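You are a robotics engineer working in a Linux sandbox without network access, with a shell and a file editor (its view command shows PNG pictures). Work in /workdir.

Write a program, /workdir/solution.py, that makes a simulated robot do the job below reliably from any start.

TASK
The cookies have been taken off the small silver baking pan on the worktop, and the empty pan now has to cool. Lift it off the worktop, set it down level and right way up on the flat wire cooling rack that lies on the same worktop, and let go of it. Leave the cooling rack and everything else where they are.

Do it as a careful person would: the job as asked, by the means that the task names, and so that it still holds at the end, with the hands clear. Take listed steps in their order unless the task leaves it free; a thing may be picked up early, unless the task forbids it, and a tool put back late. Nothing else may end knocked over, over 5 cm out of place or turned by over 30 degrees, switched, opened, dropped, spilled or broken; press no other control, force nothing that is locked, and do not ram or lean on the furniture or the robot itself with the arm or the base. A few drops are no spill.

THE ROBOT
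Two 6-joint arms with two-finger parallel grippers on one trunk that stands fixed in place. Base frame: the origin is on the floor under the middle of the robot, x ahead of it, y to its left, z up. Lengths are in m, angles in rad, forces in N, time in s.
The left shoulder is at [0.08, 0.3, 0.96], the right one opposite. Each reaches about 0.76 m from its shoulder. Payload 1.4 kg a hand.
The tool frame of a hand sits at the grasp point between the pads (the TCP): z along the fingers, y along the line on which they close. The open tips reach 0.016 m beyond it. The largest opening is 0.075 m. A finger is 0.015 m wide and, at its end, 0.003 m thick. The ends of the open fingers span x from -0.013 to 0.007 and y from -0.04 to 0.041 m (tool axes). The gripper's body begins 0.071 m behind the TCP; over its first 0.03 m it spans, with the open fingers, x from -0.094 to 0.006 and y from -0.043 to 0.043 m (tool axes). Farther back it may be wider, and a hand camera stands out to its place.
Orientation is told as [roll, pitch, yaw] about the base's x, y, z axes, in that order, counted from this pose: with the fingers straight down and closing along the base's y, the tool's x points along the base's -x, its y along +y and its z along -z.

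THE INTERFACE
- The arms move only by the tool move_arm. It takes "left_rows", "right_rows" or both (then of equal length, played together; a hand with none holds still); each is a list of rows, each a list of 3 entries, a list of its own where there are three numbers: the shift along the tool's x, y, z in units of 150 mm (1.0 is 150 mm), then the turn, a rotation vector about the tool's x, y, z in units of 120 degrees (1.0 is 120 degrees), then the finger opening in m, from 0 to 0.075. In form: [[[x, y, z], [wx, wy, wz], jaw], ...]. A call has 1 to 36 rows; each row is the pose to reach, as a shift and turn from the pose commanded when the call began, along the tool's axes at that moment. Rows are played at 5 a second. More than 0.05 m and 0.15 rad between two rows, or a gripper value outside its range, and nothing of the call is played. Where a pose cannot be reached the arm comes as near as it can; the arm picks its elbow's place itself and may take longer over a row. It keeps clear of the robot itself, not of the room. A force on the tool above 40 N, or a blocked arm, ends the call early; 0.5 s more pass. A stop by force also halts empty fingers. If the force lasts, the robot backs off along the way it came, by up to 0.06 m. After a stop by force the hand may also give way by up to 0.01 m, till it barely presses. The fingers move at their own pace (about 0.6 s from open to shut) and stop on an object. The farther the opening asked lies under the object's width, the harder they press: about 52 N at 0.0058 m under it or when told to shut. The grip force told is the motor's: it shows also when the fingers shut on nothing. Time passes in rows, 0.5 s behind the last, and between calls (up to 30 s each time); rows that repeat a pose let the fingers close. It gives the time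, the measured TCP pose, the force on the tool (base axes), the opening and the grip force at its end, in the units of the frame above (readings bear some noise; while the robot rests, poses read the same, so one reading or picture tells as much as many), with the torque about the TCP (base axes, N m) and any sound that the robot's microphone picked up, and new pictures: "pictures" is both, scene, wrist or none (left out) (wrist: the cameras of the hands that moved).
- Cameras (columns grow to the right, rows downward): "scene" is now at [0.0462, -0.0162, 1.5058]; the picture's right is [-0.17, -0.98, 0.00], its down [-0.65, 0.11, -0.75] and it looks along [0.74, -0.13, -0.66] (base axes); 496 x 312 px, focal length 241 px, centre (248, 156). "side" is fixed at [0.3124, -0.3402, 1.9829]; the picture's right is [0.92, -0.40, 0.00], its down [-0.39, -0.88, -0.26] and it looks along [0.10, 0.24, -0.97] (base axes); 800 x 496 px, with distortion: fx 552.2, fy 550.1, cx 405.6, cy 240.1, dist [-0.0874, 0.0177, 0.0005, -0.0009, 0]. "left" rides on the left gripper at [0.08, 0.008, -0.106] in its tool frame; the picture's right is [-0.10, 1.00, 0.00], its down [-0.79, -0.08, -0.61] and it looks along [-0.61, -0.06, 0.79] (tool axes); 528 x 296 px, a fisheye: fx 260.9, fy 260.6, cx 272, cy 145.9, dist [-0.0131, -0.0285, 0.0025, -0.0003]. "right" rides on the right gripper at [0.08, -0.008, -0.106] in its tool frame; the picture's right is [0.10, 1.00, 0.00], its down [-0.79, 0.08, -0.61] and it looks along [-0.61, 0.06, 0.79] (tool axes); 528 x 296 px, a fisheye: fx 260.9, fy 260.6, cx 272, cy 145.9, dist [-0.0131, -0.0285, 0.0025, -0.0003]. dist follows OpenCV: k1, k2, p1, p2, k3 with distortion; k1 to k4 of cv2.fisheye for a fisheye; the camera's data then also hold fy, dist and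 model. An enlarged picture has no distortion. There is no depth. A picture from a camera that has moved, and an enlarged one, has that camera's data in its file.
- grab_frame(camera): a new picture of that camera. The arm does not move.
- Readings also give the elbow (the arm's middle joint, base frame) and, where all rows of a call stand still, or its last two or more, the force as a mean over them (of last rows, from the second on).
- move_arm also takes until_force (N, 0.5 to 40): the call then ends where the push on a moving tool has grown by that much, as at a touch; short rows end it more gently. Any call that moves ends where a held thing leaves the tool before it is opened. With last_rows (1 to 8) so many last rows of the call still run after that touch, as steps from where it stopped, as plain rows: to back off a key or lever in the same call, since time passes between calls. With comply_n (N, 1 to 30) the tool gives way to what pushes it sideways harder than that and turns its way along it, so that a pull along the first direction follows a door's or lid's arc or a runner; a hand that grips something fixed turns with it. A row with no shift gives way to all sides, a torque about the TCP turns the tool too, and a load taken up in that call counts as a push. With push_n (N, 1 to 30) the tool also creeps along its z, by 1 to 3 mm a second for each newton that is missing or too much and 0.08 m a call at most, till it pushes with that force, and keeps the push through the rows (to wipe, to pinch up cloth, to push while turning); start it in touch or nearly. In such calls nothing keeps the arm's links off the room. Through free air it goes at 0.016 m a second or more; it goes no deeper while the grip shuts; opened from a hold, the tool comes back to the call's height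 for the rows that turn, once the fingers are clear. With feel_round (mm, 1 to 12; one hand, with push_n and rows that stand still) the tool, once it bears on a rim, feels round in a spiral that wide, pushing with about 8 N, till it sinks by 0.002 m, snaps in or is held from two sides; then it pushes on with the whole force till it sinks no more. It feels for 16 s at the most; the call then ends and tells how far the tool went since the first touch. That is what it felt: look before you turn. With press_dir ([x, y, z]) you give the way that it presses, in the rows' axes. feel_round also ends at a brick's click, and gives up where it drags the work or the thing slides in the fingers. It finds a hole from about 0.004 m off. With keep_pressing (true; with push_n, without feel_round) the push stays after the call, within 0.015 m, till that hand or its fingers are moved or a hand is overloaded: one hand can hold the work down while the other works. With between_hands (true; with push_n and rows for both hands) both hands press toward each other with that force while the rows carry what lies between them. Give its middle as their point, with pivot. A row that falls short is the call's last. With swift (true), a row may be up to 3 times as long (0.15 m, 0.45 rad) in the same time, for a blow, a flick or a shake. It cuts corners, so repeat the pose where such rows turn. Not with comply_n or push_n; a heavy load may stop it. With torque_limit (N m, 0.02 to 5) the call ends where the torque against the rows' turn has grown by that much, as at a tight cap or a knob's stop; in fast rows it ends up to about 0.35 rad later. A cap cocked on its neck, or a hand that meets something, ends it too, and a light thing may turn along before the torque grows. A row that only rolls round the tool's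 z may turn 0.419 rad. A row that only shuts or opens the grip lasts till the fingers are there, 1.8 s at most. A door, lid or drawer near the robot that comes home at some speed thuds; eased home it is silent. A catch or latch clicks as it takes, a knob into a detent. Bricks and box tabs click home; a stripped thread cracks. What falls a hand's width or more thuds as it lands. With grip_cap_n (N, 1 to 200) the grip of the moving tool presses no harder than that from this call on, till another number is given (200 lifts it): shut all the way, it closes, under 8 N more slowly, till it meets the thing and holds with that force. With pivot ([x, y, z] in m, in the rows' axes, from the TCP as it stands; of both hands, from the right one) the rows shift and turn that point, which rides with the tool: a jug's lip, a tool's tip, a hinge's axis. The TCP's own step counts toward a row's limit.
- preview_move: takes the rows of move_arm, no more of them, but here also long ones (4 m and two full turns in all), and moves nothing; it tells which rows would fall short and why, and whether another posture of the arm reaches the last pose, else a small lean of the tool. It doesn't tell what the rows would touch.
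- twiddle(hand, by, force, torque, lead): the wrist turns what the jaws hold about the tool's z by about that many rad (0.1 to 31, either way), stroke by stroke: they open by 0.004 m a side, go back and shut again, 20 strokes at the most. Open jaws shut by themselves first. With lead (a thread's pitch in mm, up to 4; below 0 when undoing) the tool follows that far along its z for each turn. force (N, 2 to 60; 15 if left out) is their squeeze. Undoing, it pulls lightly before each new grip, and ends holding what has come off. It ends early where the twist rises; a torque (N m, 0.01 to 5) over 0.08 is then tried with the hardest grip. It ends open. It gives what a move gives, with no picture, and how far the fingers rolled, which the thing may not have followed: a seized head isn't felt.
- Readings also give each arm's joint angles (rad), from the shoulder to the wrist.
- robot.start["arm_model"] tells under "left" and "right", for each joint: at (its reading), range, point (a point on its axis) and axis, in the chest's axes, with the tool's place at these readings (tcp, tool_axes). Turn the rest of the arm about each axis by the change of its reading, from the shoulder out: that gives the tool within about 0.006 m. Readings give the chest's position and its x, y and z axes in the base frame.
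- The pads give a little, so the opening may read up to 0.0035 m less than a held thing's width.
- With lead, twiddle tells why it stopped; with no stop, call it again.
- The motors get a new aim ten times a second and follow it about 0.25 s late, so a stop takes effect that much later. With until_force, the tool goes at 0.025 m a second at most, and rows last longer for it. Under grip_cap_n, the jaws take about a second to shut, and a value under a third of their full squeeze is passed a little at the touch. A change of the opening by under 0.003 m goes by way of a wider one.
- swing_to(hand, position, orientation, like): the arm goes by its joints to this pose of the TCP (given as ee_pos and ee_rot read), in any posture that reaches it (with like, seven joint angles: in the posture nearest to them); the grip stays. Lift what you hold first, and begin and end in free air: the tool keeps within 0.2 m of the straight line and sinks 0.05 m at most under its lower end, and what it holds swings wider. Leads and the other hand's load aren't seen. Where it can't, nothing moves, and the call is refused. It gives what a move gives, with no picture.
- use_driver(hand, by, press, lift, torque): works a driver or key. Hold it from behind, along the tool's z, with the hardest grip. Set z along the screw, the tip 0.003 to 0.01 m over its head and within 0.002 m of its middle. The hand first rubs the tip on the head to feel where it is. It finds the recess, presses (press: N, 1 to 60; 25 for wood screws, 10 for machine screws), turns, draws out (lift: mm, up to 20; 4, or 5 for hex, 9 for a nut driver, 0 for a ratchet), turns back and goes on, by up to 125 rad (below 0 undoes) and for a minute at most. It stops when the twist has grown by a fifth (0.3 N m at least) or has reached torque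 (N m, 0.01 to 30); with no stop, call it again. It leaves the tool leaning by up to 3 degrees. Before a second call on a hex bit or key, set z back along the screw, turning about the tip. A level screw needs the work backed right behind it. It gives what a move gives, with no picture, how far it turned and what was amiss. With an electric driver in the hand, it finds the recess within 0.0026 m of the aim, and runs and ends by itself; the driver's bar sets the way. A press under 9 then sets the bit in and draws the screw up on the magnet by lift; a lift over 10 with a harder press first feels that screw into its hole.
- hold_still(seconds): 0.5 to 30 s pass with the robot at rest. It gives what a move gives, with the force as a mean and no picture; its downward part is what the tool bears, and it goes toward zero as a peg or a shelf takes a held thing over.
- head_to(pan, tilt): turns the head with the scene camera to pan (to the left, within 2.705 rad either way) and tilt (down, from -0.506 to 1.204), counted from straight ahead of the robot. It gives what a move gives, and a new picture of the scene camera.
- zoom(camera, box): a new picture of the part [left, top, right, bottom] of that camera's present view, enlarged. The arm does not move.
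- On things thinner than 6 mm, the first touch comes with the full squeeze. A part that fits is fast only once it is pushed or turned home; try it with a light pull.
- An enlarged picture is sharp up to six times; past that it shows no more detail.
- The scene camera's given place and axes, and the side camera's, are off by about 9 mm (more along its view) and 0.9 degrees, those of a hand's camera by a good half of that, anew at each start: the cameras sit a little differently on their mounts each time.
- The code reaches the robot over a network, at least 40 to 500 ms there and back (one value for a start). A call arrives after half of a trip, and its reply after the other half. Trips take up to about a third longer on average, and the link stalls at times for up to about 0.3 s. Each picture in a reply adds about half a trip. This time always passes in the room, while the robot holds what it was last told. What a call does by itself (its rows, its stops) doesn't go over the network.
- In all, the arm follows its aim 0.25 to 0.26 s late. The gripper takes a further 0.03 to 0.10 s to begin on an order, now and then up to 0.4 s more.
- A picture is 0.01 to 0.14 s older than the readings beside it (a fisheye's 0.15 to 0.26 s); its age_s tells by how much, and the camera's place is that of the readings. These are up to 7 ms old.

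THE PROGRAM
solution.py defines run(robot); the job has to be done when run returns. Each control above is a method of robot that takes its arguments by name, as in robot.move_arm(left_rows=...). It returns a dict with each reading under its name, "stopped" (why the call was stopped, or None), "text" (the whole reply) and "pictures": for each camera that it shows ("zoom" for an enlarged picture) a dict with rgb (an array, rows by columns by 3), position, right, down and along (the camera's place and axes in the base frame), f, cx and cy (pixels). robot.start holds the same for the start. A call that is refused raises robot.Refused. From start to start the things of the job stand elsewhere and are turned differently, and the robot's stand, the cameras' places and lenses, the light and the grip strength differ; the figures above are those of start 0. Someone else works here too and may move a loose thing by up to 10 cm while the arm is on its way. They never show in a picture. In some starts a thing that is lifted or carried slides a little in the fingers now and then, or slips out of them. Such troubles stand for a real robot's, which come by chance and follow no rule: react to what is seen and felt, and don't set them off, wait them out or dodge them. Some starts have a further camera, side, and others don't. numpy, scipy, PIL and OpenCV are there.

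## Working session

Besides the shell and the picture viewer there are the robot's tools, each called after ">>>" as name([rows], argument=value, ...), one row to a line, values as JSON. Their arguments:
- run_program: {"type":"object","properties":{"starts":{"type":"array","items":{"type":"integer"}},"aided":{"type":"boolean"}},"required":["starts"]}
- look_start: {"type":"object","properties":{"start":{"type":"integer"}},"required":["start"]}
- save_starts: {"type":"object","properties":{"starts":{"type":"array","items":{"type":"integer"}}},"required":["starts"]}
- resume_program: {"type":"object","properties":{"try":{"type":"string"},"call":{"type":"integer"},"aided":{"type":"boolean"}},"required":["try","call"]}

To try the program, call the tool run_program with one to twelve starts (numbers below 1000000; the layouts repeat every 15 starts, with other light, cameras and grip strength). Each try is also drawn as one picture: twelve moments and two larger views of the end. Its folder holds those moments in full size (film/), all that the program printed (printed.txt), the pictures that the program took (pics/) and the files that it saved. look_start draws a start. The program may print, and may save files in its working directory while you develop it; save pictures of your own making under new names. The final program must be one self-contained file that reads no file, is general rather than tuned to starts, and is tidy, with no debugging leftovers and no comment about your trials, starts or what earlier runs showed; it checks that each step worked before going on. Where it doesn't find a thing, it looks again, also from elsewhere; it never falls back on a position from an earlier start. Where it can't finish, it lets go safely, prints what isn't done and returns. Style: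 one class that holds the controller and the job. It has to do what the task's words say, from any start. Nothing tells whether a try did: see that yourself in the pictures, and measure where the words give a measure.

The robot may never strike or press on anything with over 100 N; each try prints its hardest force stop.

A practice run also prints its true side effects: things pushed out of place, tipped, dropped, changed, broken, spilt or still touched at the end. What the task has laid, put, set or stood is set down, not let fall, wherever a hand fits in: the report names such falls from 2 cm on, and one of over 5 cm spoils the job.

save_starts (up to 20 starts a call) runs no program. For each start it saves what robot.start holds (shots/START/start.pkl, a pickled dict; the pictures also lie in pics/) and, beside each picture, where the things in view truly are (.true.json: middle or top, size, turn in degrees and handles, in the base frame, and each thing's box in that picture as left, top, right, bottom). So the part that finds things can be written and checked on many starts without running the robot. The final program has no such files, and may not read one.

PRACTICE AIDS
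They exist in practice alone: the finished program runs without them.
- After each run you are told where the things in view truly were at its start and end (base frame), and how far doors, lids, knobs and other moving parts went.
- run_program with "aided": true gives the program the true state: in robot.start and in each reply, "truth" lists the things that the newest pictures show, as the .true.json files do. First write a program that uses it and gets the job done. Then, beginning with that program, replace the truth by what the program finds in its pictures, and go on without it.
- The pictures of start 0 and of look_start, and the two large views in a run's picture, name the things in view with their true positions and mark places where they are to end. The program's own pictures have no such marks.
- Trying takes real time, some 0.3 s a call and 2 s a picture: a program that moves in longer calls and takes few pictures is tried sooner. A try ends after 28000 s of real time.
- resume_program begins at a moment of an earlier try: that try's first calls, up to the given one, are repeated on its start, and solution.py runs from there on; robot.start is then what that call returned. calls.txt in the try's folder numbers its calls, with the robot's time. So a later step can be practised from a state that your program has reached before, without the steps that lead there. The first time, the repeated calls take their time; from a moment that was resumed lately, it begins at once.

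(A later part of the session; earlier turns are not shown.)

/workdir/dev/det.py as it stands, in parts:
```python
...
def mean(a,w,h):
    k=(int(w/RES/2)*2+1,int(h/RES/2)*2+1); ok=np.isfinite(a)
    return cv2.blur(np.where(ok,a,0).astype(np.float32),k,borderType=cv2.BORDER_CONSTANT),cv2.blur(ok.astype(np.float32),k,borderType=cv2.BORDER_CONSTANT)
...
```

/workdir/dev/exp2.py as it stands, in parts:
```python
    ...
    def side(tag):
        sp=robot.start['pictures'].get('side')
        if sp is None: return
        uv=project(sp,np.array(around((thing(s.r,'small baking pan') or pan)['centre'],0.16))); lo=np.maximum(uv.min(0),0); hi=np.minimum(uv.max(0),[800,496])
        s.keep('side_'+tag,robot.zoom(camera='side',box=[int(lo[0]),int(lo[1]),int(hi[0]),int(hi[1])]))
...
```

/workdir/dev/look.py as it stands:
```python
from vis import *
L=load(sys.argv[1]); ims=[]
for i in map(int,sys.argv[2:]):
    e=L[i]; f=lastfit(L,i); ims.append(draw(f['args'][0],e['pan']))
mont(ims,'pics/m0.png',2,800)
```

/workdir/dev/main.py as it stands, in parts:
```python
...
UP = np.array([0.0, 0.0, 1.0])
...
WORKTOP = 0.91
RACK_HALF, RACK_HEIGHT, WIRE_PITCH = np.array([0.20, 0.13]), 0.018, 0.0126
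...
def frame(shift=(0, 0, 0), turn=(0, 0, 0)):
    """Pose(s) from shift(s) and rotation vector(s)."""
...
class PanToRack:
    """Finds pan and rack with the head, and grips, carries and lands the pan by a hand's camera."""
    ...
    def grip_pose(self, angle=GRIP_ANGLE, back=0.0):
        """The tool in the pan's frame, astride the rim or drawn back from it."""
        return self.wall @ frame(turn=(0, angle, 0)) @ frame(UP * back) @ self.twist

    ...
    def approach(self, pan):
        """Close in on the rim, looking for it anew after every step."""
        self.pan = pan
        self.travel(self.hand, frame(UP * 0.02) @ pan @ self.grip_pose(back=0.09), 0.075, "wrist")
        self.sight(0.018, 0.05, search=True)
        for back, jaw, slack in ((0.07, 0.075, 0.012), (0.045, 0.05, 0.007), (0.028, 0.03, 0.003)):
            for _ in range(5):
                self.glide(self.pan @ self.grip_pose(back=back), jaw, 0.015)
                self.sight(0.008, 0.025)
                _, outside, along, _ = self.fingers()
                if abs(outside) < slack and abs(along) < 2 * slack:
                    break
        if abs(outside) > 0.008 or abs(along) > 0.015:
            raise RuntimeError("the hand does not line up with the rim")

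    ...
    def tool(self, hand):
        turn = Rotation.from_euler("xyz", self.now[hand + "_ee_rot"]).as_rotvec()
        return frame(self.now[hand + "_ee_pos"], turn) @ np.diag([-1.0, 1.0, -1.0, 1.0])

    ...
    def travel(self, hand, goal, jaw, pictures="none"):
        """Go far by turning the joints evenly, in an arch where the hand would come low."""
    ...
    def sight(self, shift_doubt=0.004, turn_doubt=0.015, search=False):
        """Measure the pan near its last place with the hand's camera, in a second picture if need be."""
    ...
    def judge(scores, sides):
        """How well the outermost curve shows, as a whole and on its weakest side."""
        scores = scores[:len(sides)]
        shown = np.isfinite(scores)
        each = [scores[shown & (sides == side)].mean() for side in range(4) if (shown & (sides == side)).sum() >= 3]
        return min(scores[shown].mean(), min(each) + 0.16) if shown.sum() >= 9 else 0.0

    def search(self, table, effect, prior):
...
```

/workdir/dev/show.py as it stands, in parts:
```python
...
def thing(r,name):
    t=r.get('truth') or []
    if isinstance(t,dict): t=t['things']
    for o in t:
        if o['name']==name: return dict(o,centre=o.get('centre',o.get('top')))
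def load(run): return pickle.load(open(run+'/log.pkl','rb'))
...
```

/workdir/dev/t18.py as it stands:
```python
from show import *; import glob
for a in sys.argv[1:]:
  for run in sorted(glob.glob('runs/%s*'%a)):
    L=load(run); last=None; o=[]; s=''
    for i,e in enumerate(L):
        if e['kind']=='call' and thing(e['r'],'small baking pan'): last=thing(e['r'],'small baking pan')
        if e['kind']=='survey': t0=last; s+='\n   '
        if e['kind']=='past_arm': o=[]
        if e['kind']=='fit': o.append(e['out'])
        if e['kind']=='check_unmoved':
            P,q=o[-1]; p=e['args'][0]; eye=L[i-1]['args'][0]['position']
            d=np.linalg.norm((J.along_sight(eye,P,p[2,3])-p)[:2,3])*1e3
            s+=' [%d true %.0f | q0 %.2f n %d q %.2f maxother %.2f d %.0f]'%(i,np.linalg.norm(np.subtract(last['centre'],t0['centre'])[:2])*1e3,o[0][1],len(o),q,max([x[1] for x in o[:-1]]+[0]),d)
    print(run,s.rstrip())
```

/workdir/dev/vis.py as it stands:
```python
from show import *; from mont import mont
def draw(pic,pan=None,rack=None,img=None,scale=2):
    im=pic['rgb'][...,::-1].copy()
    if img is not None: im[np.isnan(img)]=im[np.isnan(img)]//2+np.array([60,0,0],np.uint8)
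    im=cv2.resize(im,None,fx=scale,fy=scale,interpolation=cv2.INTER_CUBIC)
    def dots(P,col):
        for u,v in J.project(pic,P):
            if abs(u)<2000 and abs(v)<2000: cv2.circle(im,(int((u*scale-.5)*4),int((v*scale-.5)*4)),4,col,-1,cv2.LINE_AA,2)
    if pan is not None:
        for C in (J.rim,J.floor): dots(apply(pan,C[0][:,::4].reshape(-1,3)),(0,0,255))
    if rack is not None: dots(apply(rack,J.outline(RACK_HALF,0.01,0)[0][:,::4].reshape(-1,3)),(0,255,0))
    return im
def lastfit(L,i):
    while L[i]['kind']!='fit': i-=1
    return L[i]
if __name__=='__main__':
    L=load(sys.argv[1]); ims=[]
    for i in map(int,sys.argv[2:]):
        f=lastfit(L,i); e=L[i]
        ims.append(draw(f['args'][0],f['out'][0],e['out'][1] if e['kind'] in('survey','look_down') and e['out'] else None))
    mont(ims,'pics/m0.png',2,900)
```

```bash
cd /workdir; python3 - <<'E'
s=open('dev/main.py').read()
def rep(a,b):
    global s
    assert s.count(a)==1,(s.count(a),a)
    s=s.replace(a,b)
rep('''        """How well the outermost curve shows, as a whole and on its weakest side."""
        scores = scores[:len(sides)]
        shown = np.isfinite(scores)
        each = [scores[shown & (sides == side)].mean() for side in range(4) if (shown & (sides == side)).sum() >= 3]
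        return min(scores[shown].mean(), min(each) + 0.16) if shown.sum() >= 9 else 0.0
''','''        """How well the outermost curve shows, as a whole and on its weakest side, and whether the inner one does."""
        outer, inner = np.split(scores, [len(sides)])
        shown = np.isfinite(outer)
        if shown.sum() < 9:
            return 0.0
        each = [outer[shown & (sides == side)] for side in range(4)]
        limits = [outer[shown].mean()] + [side.mean() + 0.16 for side in each if len(side) >= 3]
        if np.isfinite(inner).any():  # a rim that is fitted to the pan's crease has no crease inside it
            limits.append(4 * np.nanmean(inner))
        return min(limits)
''')
rep('''        self.pan = pan
        self.travel(self.hand, frame(UP * 0.02) @ pan @ self.grip_pose(back=0.09), 0.075, "wrist")
''','''        self.pan = frame(UP * (WORKTOP - self.worktop)) @ pan  # the head tells heights poorly
        self.travel(self.hand, frame(UP * 0.02) @ self.pan @ self.grip_pose(back=0.09), 0.075, "wrist")
''')
open('dev/main.py','w').write(s)
E
cat > dev/replay.py <<'E'
# replay the wrist tracker over logged pictures
from show import *; import glob, types
from multiprocessing import Pool
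cv2.setNumThreads(1)
def one(run):
    L=load(run); j=PanToRack(types.SimpleNamespace(start=L[0]['r'])); j.look_again=lambda:None; out=[]; lost=True; prev=None
    for i,e in enumerate(L):
        k=e['kind']
        if k=='call' and e['name'] in('move_arm','grab_frame'): last=e
        if k=='survey' and e['out']: p0,r0=e['out']; first=True; lost=False; j.held=None
        if k=='sight' and not lost:
            j.hand,j.wall,j.twist=e['hand'],e['wall'],e['twist']; st=last['stack']
            if e['held'] is not None and j.held is None: j.held=np.linalg.inv(j.tool(j.hand))@j.pan
            j.now=last['r']
            if first: j.pan=frame(UP*(WORKTOP+RACK_HEIGHT-r0[2,3]))@p0
            t=thing(last['r'],'small baking pan')
            try: j.sight(*((0.018,0.05,True) if first else (0.008,0.025) if 'approach' in st else ()))
            except RuntimeError: out.append((i,st[3],'LOST','old ok' if prev is None or not np.allclose(prev,e['pan']) else 'old lost')); lost=True; continue
            finally: first=False; prev=e['pan']
            d=(j.pan-e['pan'])[:3,3]*1e3
            if t and np.linalg.norm(d)>14: out.append((i,st[3][:4],'new',((j.pan[:3,3]+UP*.0125-t['centre'])*1e3).round().astype(int).tolist(),'old',((e['pan'][:3,3]+UP*.0125-t['centre'])*1e3).round().astype(int).tolist()))
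    return run,out
if __name__=='__main__':
    with Pool() as p:
        for run,out in p.imap(one,sorted(sum((glob.glob('runs/'+a+'*') for a in sys.argv[1:]),[]))):
            if out: print(run[5:],len(out),[o for o in out if 'LOST' in o],out[0],out[-1])
E
nproc; time python3 dev/replay.py 027 026 024 023
```

```text
2
023_start1012 28 [] (69, 'appr', 'new', [2, 81, 19], 'old', [14, 21, 14]) (556, 'set_', 'new', [-16, 4, 15], 'old', [-13, -3, 2])
024_start1025 1 [(65, 'approach', 'LOST', 'old lost')] (65, 'approach', 'LOST', 'old lost') (65, 'approach', 'LOST', 'old lost')
026_start2004 15 [] (456, 'pinc', 'new', [-5, 2, 3], 'old', [10, -19, -5]) (616, 'set_', 'new', [-1, 5, 2], 'old', [5, -13, 0])
027_start1027 4 [] (65, 'appr', 'new', [-1, 76, 25], 'old', [10, 13, 19]) (77, 'appr', 'new', [1, 67, 16], 'old', [6, 13, 16])
027_start1028 25 [] (117, 'appr', 'new', [-3, 9, 19], 'old', [13, 7, -15]) (831, 'pinc', 'new', [3, 7, 4], 'old', [4, -14, -20])
027_start1029 1 [(609, 'pinch', 'LOST', 'old ok')] (609, 'pinch', 'LOST', 'old ok') (609, 'pinch', 'LOST', 'old ok')
027_start1030 4 [] (77, 'appr', 'new', [11, 15, -5], 'old', [1, 4, 2]) (486, 'carr', 'new', [0, 6, 3], 'old', [-5, -7, -5])
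027_start1035 6 [] (702, 'carr', 'new', [10, -11, -8], 'old', [11, -13, -23]) (786, 'set_', 'new', [11, -7, -8], 'old', [10, -10, -22])
real	7m1.184s
user	13m53.204s
sys	0m2.931s
```

```bash
cd /workdir; python3 dev/show.py runs/027_start1029 approach pinch | cut -c1-175 | tail -16; python3 dev/look.py runs/027_start1029 600 609
```

```text
588 approach a 39 out-16.3 al -9.5 bk101.2 q 0.55 0.38 0.33 n20 nose -1.6 roll  3.7 low  18 gap75.0 gf  0 Fz  0 | err [-7. -2.  9.] yaw  1 tilt 0 foot  18
592 approach a 38 out -2.9 al  3.9 bk 73.5 q 0.56 0.42 0.34 n18 nose -1.6 roll  3.4 low  17 gap75.0 gf  0 Fz  1 | err [-7.  1.  8.] yaw  1 tilt 0 foot  18
596 approach a 36 out  0.4 al  0.1 bk 50.9 q 0.58 0.39 0.35 n19 nose -0.7 roll  3.2 low  16 gap50.0 gf  0 Fz -0 | err [-3.  1.  5.] yaw  1 tilt 0 foot  18
600 approach a 37 out  0.2 al  2.3 bk 29.1 q 0.54 0.18 0.34 n19 nose -0.5 roll  3.9 low  14 gap30.0 gf  0 Fz  1 | err [-2.  1.  5.] yaw  1 tilt 0 foot  18
609 pinch    a 37 out -0.4 al  1.5 bk 22.0 q 0.56 0.55 0.22 n10 nose -0.2 roll  4.0 low  14 gap22.0 gf  0 Fz  2 | err [-1.  2.  4.] yaw  1 tilt 0 foot  18
613 pinch    a 37 out -0.2 al -2.2 bk 12.8 q 0.56 0.23 0.29 n17 nose  0.0 roll  4.0 low  15 gap22.0 gf  0 Fz  2 | err [-2.  2.  5.] yaw  1 tilt 0 foot  18
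617 pinch    a 37 out -0.7 al  0.9 bk  6.6 q 0.56 0.30 0.34 n17 nose -0.1 roll  4.2 low  14 gap22.0 gf  0 Fz  1 | err [-2.  2.  4.] yaw  0 tilt 0 foot  18
621 pinch    a 37 out -1.2 al  2.0 bk  3.0 q 0.55 0.29 0.31 n13 nose -0.2 roll  3.8 low  12 gap16.0 gf  0 Fz -1 | err [-3.  3.  2.] yaw  1 tilt 0 foot  18
625 pinch    a 36 out  2.2 al  0.1 bk -3.5 q 0.55 0.30 0.30 n13 nose  0.2 roll  4.0 low  14 gap16.0 gf  0 Fz -0 | err [-2.  4.  4.] yaw  1 tilt 0 foot  18
629 pinch    a 37 out -0.8 al -0.0 bk -6.3 q 0.56 0.33 0.33 n14 nose  0.2 roll  4.0 low  14 gap16.0 gf  0 Fz  2 | err [-2.  4.  4.] yaw  1 tilt 0 foot  18
633 pinch    a 37 out  1.1 al -0.4 bk -7.5 q 0.55 0.37 0.28 n14 nose  0.1 roll  4.3 low  14 gap 7.4 gf 52 Fz  1 | err [-2.  3.  5.] yaw  1 tilt 0 foot  18
702 moved_rack [3. 3.] [-1. -1.] 1 
733 carried to [0. 0.] 0
738 moved_rack [4.2 4.2] [-5. -3.] 1 
803 survey pan [555.2 191.8 936.8] 88 tilt 0.6 q 0.59 0.49 0.34 36 rack [551.8 187.8] q 0.52 0.46 90 cpu 3.1 scans [0.6 5.6 9.1]
   room 27
```

```bash
cd /workdir; cat dev/main.py dev/wrap.py > solution.py; cp dev/main.py dev/main_v028.py
```

```text
(no output)
```

>>> run_program(starts=[1028,1036,1037,1038,1039,1040], aided=true)

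```text
start 1028: the program ran to its end; ended at 216 s after 151 calls; force stops 0; side effects: none; picture: runs/028_start1028/film.png
truly, at the start (base frame, m): small baking pan middle [0.565, -0.095, 0.922], turned 82.0 degrees; cooling rack top [0.59, 0.238, 0.928], turned 0.0 degrees; cooling rack middle [0.59, 0.238, 0.919], turned 0.0 degrees; mini oven door middle [0.667, -0.351, 1.053], turned to -0.0 degrees (shut 0.0, open 88.0); top supply cupboard drawer middle [0.663, 0.478, 0.787], slid to 0.0 (shut 0.0, open 0.475); right supply cupboard cupboard door middle [0.465, -0.425, 0.515], turned to 0.0 degrees (shut 0.0, open 94.0); dish cloth middle [0.602, 0.608, 0.911], its own corners [[0.433, 0.767, 0.911], [0.444, 0.462, 0.912], [0.752, 0.461, 0.911], [0.741, 0.765, 0.911]], 100% lying open
truly, at the end (base frame, m): small baking pan middle [0.596, 0.233, 0.94], turned -177.0 degrees; cooling rack top [0.59, 0.237, 0.928], turned 0.0 degrees; dish cloth middle [0.602, 0.608, 0.911], its own corners [[0.433, 0.767, 0.911], [0.444, 0.462, 0.912], [0.752, 0.461, 0.911], [0.741, 0.765, 0.911]], 100% lying open; cooling rack middle [0.59, 0.237, 0.919], turned 0.0 degrees; mini oven timer dial middle [0.653, -0.572, 1.004], turned to -0.0 degrees (shut 0.0, open 270.0); mini oven door middle [0.667, -0.351, 1.053], turned to -0.0 degrees (shut 0.0, open 88.0); mini oven temperature dial middle [0.653, -0.572, 1.102], turned to -0.0 degrees (shut 0.0, open 270.0)
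truly, parts that move: mini oven door turns from 0 (shut) to 88 (open) degrees: -0 at the start, -0 to -0 on the way, -0 at the end; top supply cupboard drawer slides from 0 (shut) to 475 (open) mm: 0 at the start, 0 to 0 on the way, 0 at the end; right supply cupboard cupboard door turns from 0 (shut) to 94 (open) degrees: 0 at the start, 0 to 0 on the way, 0 at the end; mini oven timer dial turns from 0 (shut) to 270 (open) degrees: -0 at the start, -0 to -0 on the way, -0 at the end; mini oven temperature dial turns from 0 (shut) to 270 (open) degrees: -0 at the start, -0 to -0 on the way, -0 at the end; left supply cupboard cupboard door turns from 0 (shut) to 94 (open) degrees: 0 at the start, 0 to 0 on the way, 0 at the end; second supply cupboard drawer slides from 0 (shut) to 475 (open) mm: 0 at the start, 0 to 0 on the way, 0 at the end
Starting afresh: the pan is sliding in the fingers.
Done: the pan lies level on the cooling rack and the hands are clear.

start 1036: the program ran to its end; ended at 91 s after 63 calls; force stops 0; side effects: none; picture: runs/028_start1036/film.png
truly, at the start (base frame, m): small baking pan middle [0.528, -0.103, 0.922], turned -85.0 degrees; cooling rack top [0.619, 0.18, 0.928], turned 0.0 degrees; cooling rack middle [0.619, 0.18, 0.919], turned 0.0 degrees; dish cloth middle [0.602, 0.508, 0.911], its own corners [[0.433, 0.667, 0.911], [0.444, 0.362, 0.912], [0.752, 0.361, 0.911], [0.741, 0.665, 0.911]], 100% lying open; top supply cupboard drawer middle [0.663, 0.378, 0.787], slid to 0.0 (shut 0.0, open 0.475); mini oven door middle [0.667, -0.451, 1.053], turned to -0.0 degrees (shut 0.0, open 88.0); second supply cupboard drawer middle [0.663, 0.378, 0.641], slid to 0.0 (shut 0.0, open 0.475);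 left supply cupboard cupboard door middle [0.465, -0.118, 0.515], turned to 0.0 degrees (shut 0.0, open 94.0)
truly, at the end (base frame, m): small baking pan middle [0.613, 0.169, 0.94], turned -5.0 degrees; cooling rack top [0.619, 0.18, 0.928], turned 0.0 degrees; dish cloth middle [0.602, 0.508, 0.911], its own corners [[0.433, 0.667, 0.911], [0.444, 0.362, 0.912], [0.752, 0.361, 0.911], [0.741, 0.665, 0.911]], 100% lying open; mini oven door middle [0.667, -0.451, 1.053], turned to -0.0 degrees (shut 0.0, open 88.0)
truly, parts that move: top supply cupboard drawer slides from 0 (shut) to 475 (open) mm: 0 at the start, 0 to 0 on the way, 0 at the end; mini oven door turns from 0 (shut) to 88 (open) degrees: -0 at the start, -0 to -0 on the way, -0 at the end; second supply cupboard drawer slides from 0 (shut) to 475 (open) mm: 0 at the start, 0 to 0 on the way, 0 at the end; left supply cupboard cupboard door turns from 0 (shut) to 94 (open) degrees: 0 at the start, 0 to 0 on the way, 0 at the end
Done: the pan lies level on the cooling rack and the hands are clear.

start 1037: the program ran to its end; ended at 129 s after 76 calls; force stops 0; side effects: none; picture: runs/028_start1037/film.png
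truly, at the start (base frame, m): small baking pan middle [0.655, -0.119, 0.922], turned -166.0 degrees; cooling rack top [0.599, 0.165, 0.928], turned 1.0 degrees; cooling rack middle [0.599, 0.165, 0.919], turned 1.0 degrees; dish cloth middle [0.602, 0.508, 0.911], its own corners [[0.433, 0.667, 0.911], [0.444, 0.362, 0.912], [0.752, 0.361, 0.911], [0.741, 0.665, 0.911]], 100% lying open; top supply cupboard drawer middle [0.663, 0.378, 0.787], slid to 0.0 (shut 0.0, open 0.475); mini oven door middle [0.667, -0.451, 1.053], turned to -0.0 degrees (shut 0.0, open 88.0); second supply cupboard drawer middle [0.663, 0.378, 0.641], slid to 0.0 (shut 0.0, open 0.475); left supply cupboard cupboard door middle [0.465, -0.118, 0.515], turned to 0.0 degrees (shut 0.0, open 94.0)
truly, at the end (base frame, m): small baking pan middle [0.609, 0.167, 0.94], turned -170.0 degrees; cooling rack top [0.599, 0.165, 0.928], turned 2.0 degrees; dish cloth middle [0.602, 0.508, 0.911], its own corners [[0.433, 0.667, 0.911], [0.444, 0.362, 0.912], [0.752, 0.361, 0.911], [0.741, 0.665, 0.911]], 100% lying open; mini oven door middle [0.667, -0.451, 1.053], turned to -0.0 degrees (shut 0.0, open 88.0)
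truly, parts that move: top supply cupboard drawer slides from 0 (shut) to 475 (open) mm: 0 at the start, 0 to 0 on the way, 0 at the end; mini oven door turns from 0 (shut) to 88 (open) degrees: -0 at the start, -0 to -0 on the way, -0 at the end; second supply cupboard drawer slides from 0 (shut) to 475 (open) mm: 0 at the start, 0 to 0 on the way, 0 at the end; left supply cupboard cupboard door turns from 0 (shut) to 94 (open) degrees: 0 at the start, 0 to 0 on the way, 0 at the end
Starting afresh: the pan has been moved.
Done: the pan lies level on the cooling rack and the hands are clear.

start 1038: the program ran to its end; ended at 357 s after 251 calls; force stops 0; side effects: none; picture: runs/028_start1038/film.png
truly, at the start (base frame, m): small baking pan middle [0.543, -0.168, 0.922], turned 64.0 degrees; cooling rack top [0.59, 0.143, 0.928], turned 0.0 degrees; cooling rack middle [0.59, 0.143, 0.919], turned 0.0 degrees; mini oven door middle [0.667, -0.351, 1.053], turned to -0.0 degrees (shut 0.0, open 88.0); top supply cupboard drawer middle [0.663, 0.478, 0.787], slid to 0.0 (shut 0.0, open 0.475); right supply cupboard cupboard door middle [0.465, -0.425, 0.515], turned to 0.0 degrees (shut 0.0, open 94.0); dish cloth middle [0.602, 0.608, 0.911], its own corners [[0.433, 0.767, 0.911], [0.444, 0.462, 0.912], [0.752, 0.461, 0.911], [0.741, 0.765, 0.911]], 100% lying open
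truly, at the end (base frame, m): small baking pan middle [0.593, 0.141, 0.94], turned 179.0 degrees; cooling rack top [0.59, 0.143, 0.928], turned 0.0 degrees; dish cloth middle [0.602, 0.608, 0.911], its own corners [[0.433, 0.767, 0.911], [0.444, 0.462, 0.912], [0.752, 0.461, 0.911], [0.741, 0.765, 0.911]], 100% lying open; mini oven timer dial middle [0.653, -0.572, 1.004], turned to -0.0 degrees (shut 0.0, open 270.0); mini oven door middle [0.667, -0.351, 1.053], turned to -0.0 degrees (shut 0.0, open 88.0); mini oven temperature dial middle [0.653, -0.572, 1.102], turned to -0.0 degrees (shut 0.0, open 270.0)
truly, parts that move: mini oven door turns from 0 (shut) to 88 (open) degrees: -0 at the start, -0 to -0 on the way, -0 at the end; top supply cupboard drawer slides from 0 (shut) to 475 (open) mm: 0 at the start, 0 to 0 on the way, 0 at the end; right supply cupboard cupboard door turns from 0 (shut) to 94 (open) degrees: 0 at the start, 0 to 0 on the way, 0 at the end; mini oven timer dial turns from 0 (shut) to 270 (open) degrees: -0 at the start, -0 to -0 on the way, -0 at the end; mini oven temperature dial turns from 0 (shut) to 270 (open) degrees: -0 at the start, -0 to -0 on the way, -0 at the end; left supply cupboard cupboard door turns from 0 (shut) to 94 (open) degrees: 0 at the start, 0 to 0 on the way, 0 at the end; second supply cupboard drawer slides from 0 (shut) to 475 (open) mm: 0 at the start, 0 to 0 on the way, 0 at the end
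Starting afresh: the pan is sliding in the fingers.
Starting afresh: the pan has been moved.
Done: the pan lies level on the cooling rack and the hands are clear.

start 1039: the program ran to its end; ended at 119 s after 71 calls; force stops 0; side effects: none; picture: runs/028_start1039/film.png
truly, at the start (base frame, m): small baking pan middle [0.519, -0.227, 0.922], turned 81.0 degrees; cooling rack top [0.554, 0.163, 0.928], turned -108.0 degrees; cooling rack middle [0.554, 0.163, 0.919], turned -108.0 degrees; top supply cupboard drawer middle [0.663, 0.428, 0.787], slid to 0.0 (shut 0.0, open 0.475); dish cloth middle [0.602, 0.558, 0.911], its own corners [[0.433, 0.717, 0.911], [0.444, 0.412, 0.912], [0.752, 0.411, 0.911], [0.741, 0.715, 0.911]], 100% lying open; mini oven door middle [0.667, -0.401, 1.053], turned to -0.0 degrees (shut 0.0, open 88.0); right supply cupboard cupboard door middle [0.465, -0.475, 0.515], turned to 0.0 degrees (shut 0.0, open 94.0)
truly, at the end (base frame, m): small baking pan middle [0.545, 0.13, 0.94], turned 79.0 degrees; cooling rack top [0.554, 0.163, 0.928], turned -108.0 degrees; dish cloth middle [0.602, 0.558, 0.911], its own corners [[0.433, 0.717, 0.911], [0.444, 0.412, 0.912], [0.752, 0.411, 0.911], [0.741, 0.715, 0.911]], 100% lying open; cooling rack middle [0.554, 0.163, 0.919], turned -108.0 degrees; mini oven door middle [0.667, -0.401, 1.053], turned to -0.0 degrees (shut 0.0, open 88.0); mini oven timer dial middle [0.653, -0.622, 1.004], turned to -0.0 degrees (shut 0.0, open 270.0); mini oven temperature dial middle [0.653, -0.622, 1.102], turned to -0.0 degrees (shut 0.0, open 270.0)
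truly, parts that move: top supply cupboard drawer slides from 0 (shut) to 475 (open) mm: 0 at the start, 0 to 0 on the way, 0 at the end; mini oven door turns from 0 (shut) to 88 (open) degrees: -0 at the start, -0 to -0 on the way, -0 at the end; right supply cupboard cupboard door turns from 0 (shut) to 94 (open) degrees: 0 at the start, 0 to 0 on the way, 0 at the end; mini oven timer dial turns from 0 (shut) to 270 (open) degrees: -0 at the start, -0 to -0 on the way, -0 at the end; mini oven temperature dial turns from 0 (shut) to 270 (open) degrees: -0 at the start, -0 to -0 on the way, -0 at the end; left supply cupboard cupboard door turns from 0 (shut) to 94 (open) degrees: 0 at the start, 0 to 0 on the way, 0 at the end
Starting afresh: the pan has been moved.
Done: the pan lies level on the cooling rack and the hands are clear.

start 1040: the program ran to its end; ended at 87 s after 58 calls; force stops 0; side effects: none; picture: runs/028_start1040/film.png
truly, at the start (base frame, m): small baking pan middle [0.53, -0.298, 0.922], turned 89.0 degrees; cooling rack top [0.591, 0.107, 0.928], turned -90.0 degrees; cooling rack middle [0.591, 0.107, 0.919], turned -90.0 degrees; dish cloth middle [0.602, 0.508, 0.911], its own corners [[0.433, 0.667, 0.911], [0.444, 0.362, 0.912], [0.752, 0.361, 0.911], [0.741, 0.665, 0.911]], 100% lying open; top supply cupboard drawer middle [0.663, 0.378, 0.787], slid to 0.0 (shut 0.0, open 0.475); mini oven door middle [0.667, -0.451, 1.053], turned to -0.0 degrees (shut 0.0, open 88.0); second supply cupboard drawer middle [0.663, 0.378, 0.641], slid to 0.0 (shut 0.0, open 0.475); left supply cupboard cupboard door middle [0.465, -0.118, 0.515], turned to 0.0 degrees (shut 0.0, open 94.0)
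truly, at the end (base frame, m): small baking pan middle [0.595, 0.108, 0.94], turned 91.0 degrees; cooling rack top [0.591, 0.107, 0.928], turned -90.0 degrees; dish cloth middle [0.602, 0.508, 0.911], its own corners [[0.433, 0.667, 0.911], [0.444, 0.362, 0.912], [0.752, 0.361, 0.911], [0.741, 0.665, 0.911]], 100% lying open; mini oven door middle [0.667, -0.451, 1.053], turned to -0.0 degrees (shut 0.0, open 88.0)
truly, parts that move: top supply cupboard drawer slides from 0 (shut) to 475 (open) mm: 0 at the start, 0 to 0 on the way, 0 at the end; mini oven door turns from 0 (shut) to 88 (open) degrees: -0 at the start, -0 to -0 on the way, -0 at the end; second supply cupboard drawer slides from 0 (shut) to 475 (open) mm: 0 at the start, 0 to 0 on the way, 0 at the end; left supply cupboard cupboard door turns from 0 (shut) to 94 (open) degrees: 0 at the start, 0 to 0 on the way, 0 at the end; mini oven timer dial turns from 0 (shut) to 270 (open) degrees: -0 at the start, -0 to -0 on the way, -0 at the end
Done: the pan lies level on the cooling rack and the hands are clear.
```

```bash
cd /workdir; cp dev/main.py solution.py; python3 dev/brief.py 028 | grep -v "survey\|grip "; python3 dev/t18.py 028 | grep -v "^runs" | grep " n [2-9]\| n [0-9][0-9]"
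```

```text
runs/028_start1028
   wrist q min 0.46 0.19 0.19 | held a 40..57 bk -11..-2 al 25 gf 60 looks 7 | carry foot 39..45 tilt<=1; last foot -2
   wrist q min 0.50 0.34 0.20 | held a 38..39 bk -14..-6 al 2 gf 60 looks 16 | carry foot 28..41 tilt<=4; last foot 19
   wrist q min 0.38 0.28 0.24 | held a 38..47 bk -7..1 al 3 gf 60 looks 15 | carry foot 24..35 tilt<=4; last foot 18
runs/028_start1036
   wrist q min 0.45 0.30 0.27 | held a 39..42 bk -8..-1 al 3 gf 60 looks 20 | carry foot 32..41 tilt<=2; last foot 18
runs/028_start1037
   wrist q min 0.42 0.32 0.13
   wrist q min 0.42 0.23 0.19 | held a 40..42 bk -10..-5 al 12 gf 51 looks 15 | carry foot 35..42 tilt<=3; last foot 17
runs/028_start1038
   wrist q min 0.21 0.07 0.05 | held a 39..69 bk -34..2 al 4 gf 59 looks 11
   wrist q min 0.53 0.43 0.30
   wrist q min 0.41 0.27 0.26 | held a 39..46 bk -4..2 al 3 gf 59 looks 21 | carry foot 33..50 tilt<=4; last foot 18
   wrist q min 0.45 0.32 0.22 | held a 37..41 bk -13..-5 al 7 gf 59 looks 11 | carry foot 21..35 tilt<=3; last foot 18
   wrist q min 0.54 0.33 0.27 | held a 37..43 bk -10..-6 al 1 gf 59 looks 8 | carry foot 37..54 tilt<=2; last foot 18
runs/028_start1039
   wrist q min 0.51 0.48 0.25
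   wrist q min 0.49 0.35 0.28 | held a 37..47 bk -7..-2 al 3 gf 54 looks 15 | carry foot 34..40 tilt<=2; last foot 18
runs/028_start1040
   wrist q min 0.51 0.34 0.27 | held a 38..42 bk -13..-6 al 3 gf 49 looks 17 | carry foot 32..44 tilt<=3; last foot 18
    [144 true 53 | q0 0.00 n 49 q 0.21 maxother 0.33 d 141] [182 true 53 | q0 0.44 n 1 q 0.44 maxother 0.00 d 2]
    [92 true 51 | q0 0.23 n 2 q 0.61 maxother 0.23 d 51]
    [500 true 0 | q0 0.00 n 49 q 0.26 maxother 0.26 d 134] [550 true 5 | q0 0.00 n 3 q 0.48 maxother 0.00 d 28]
```

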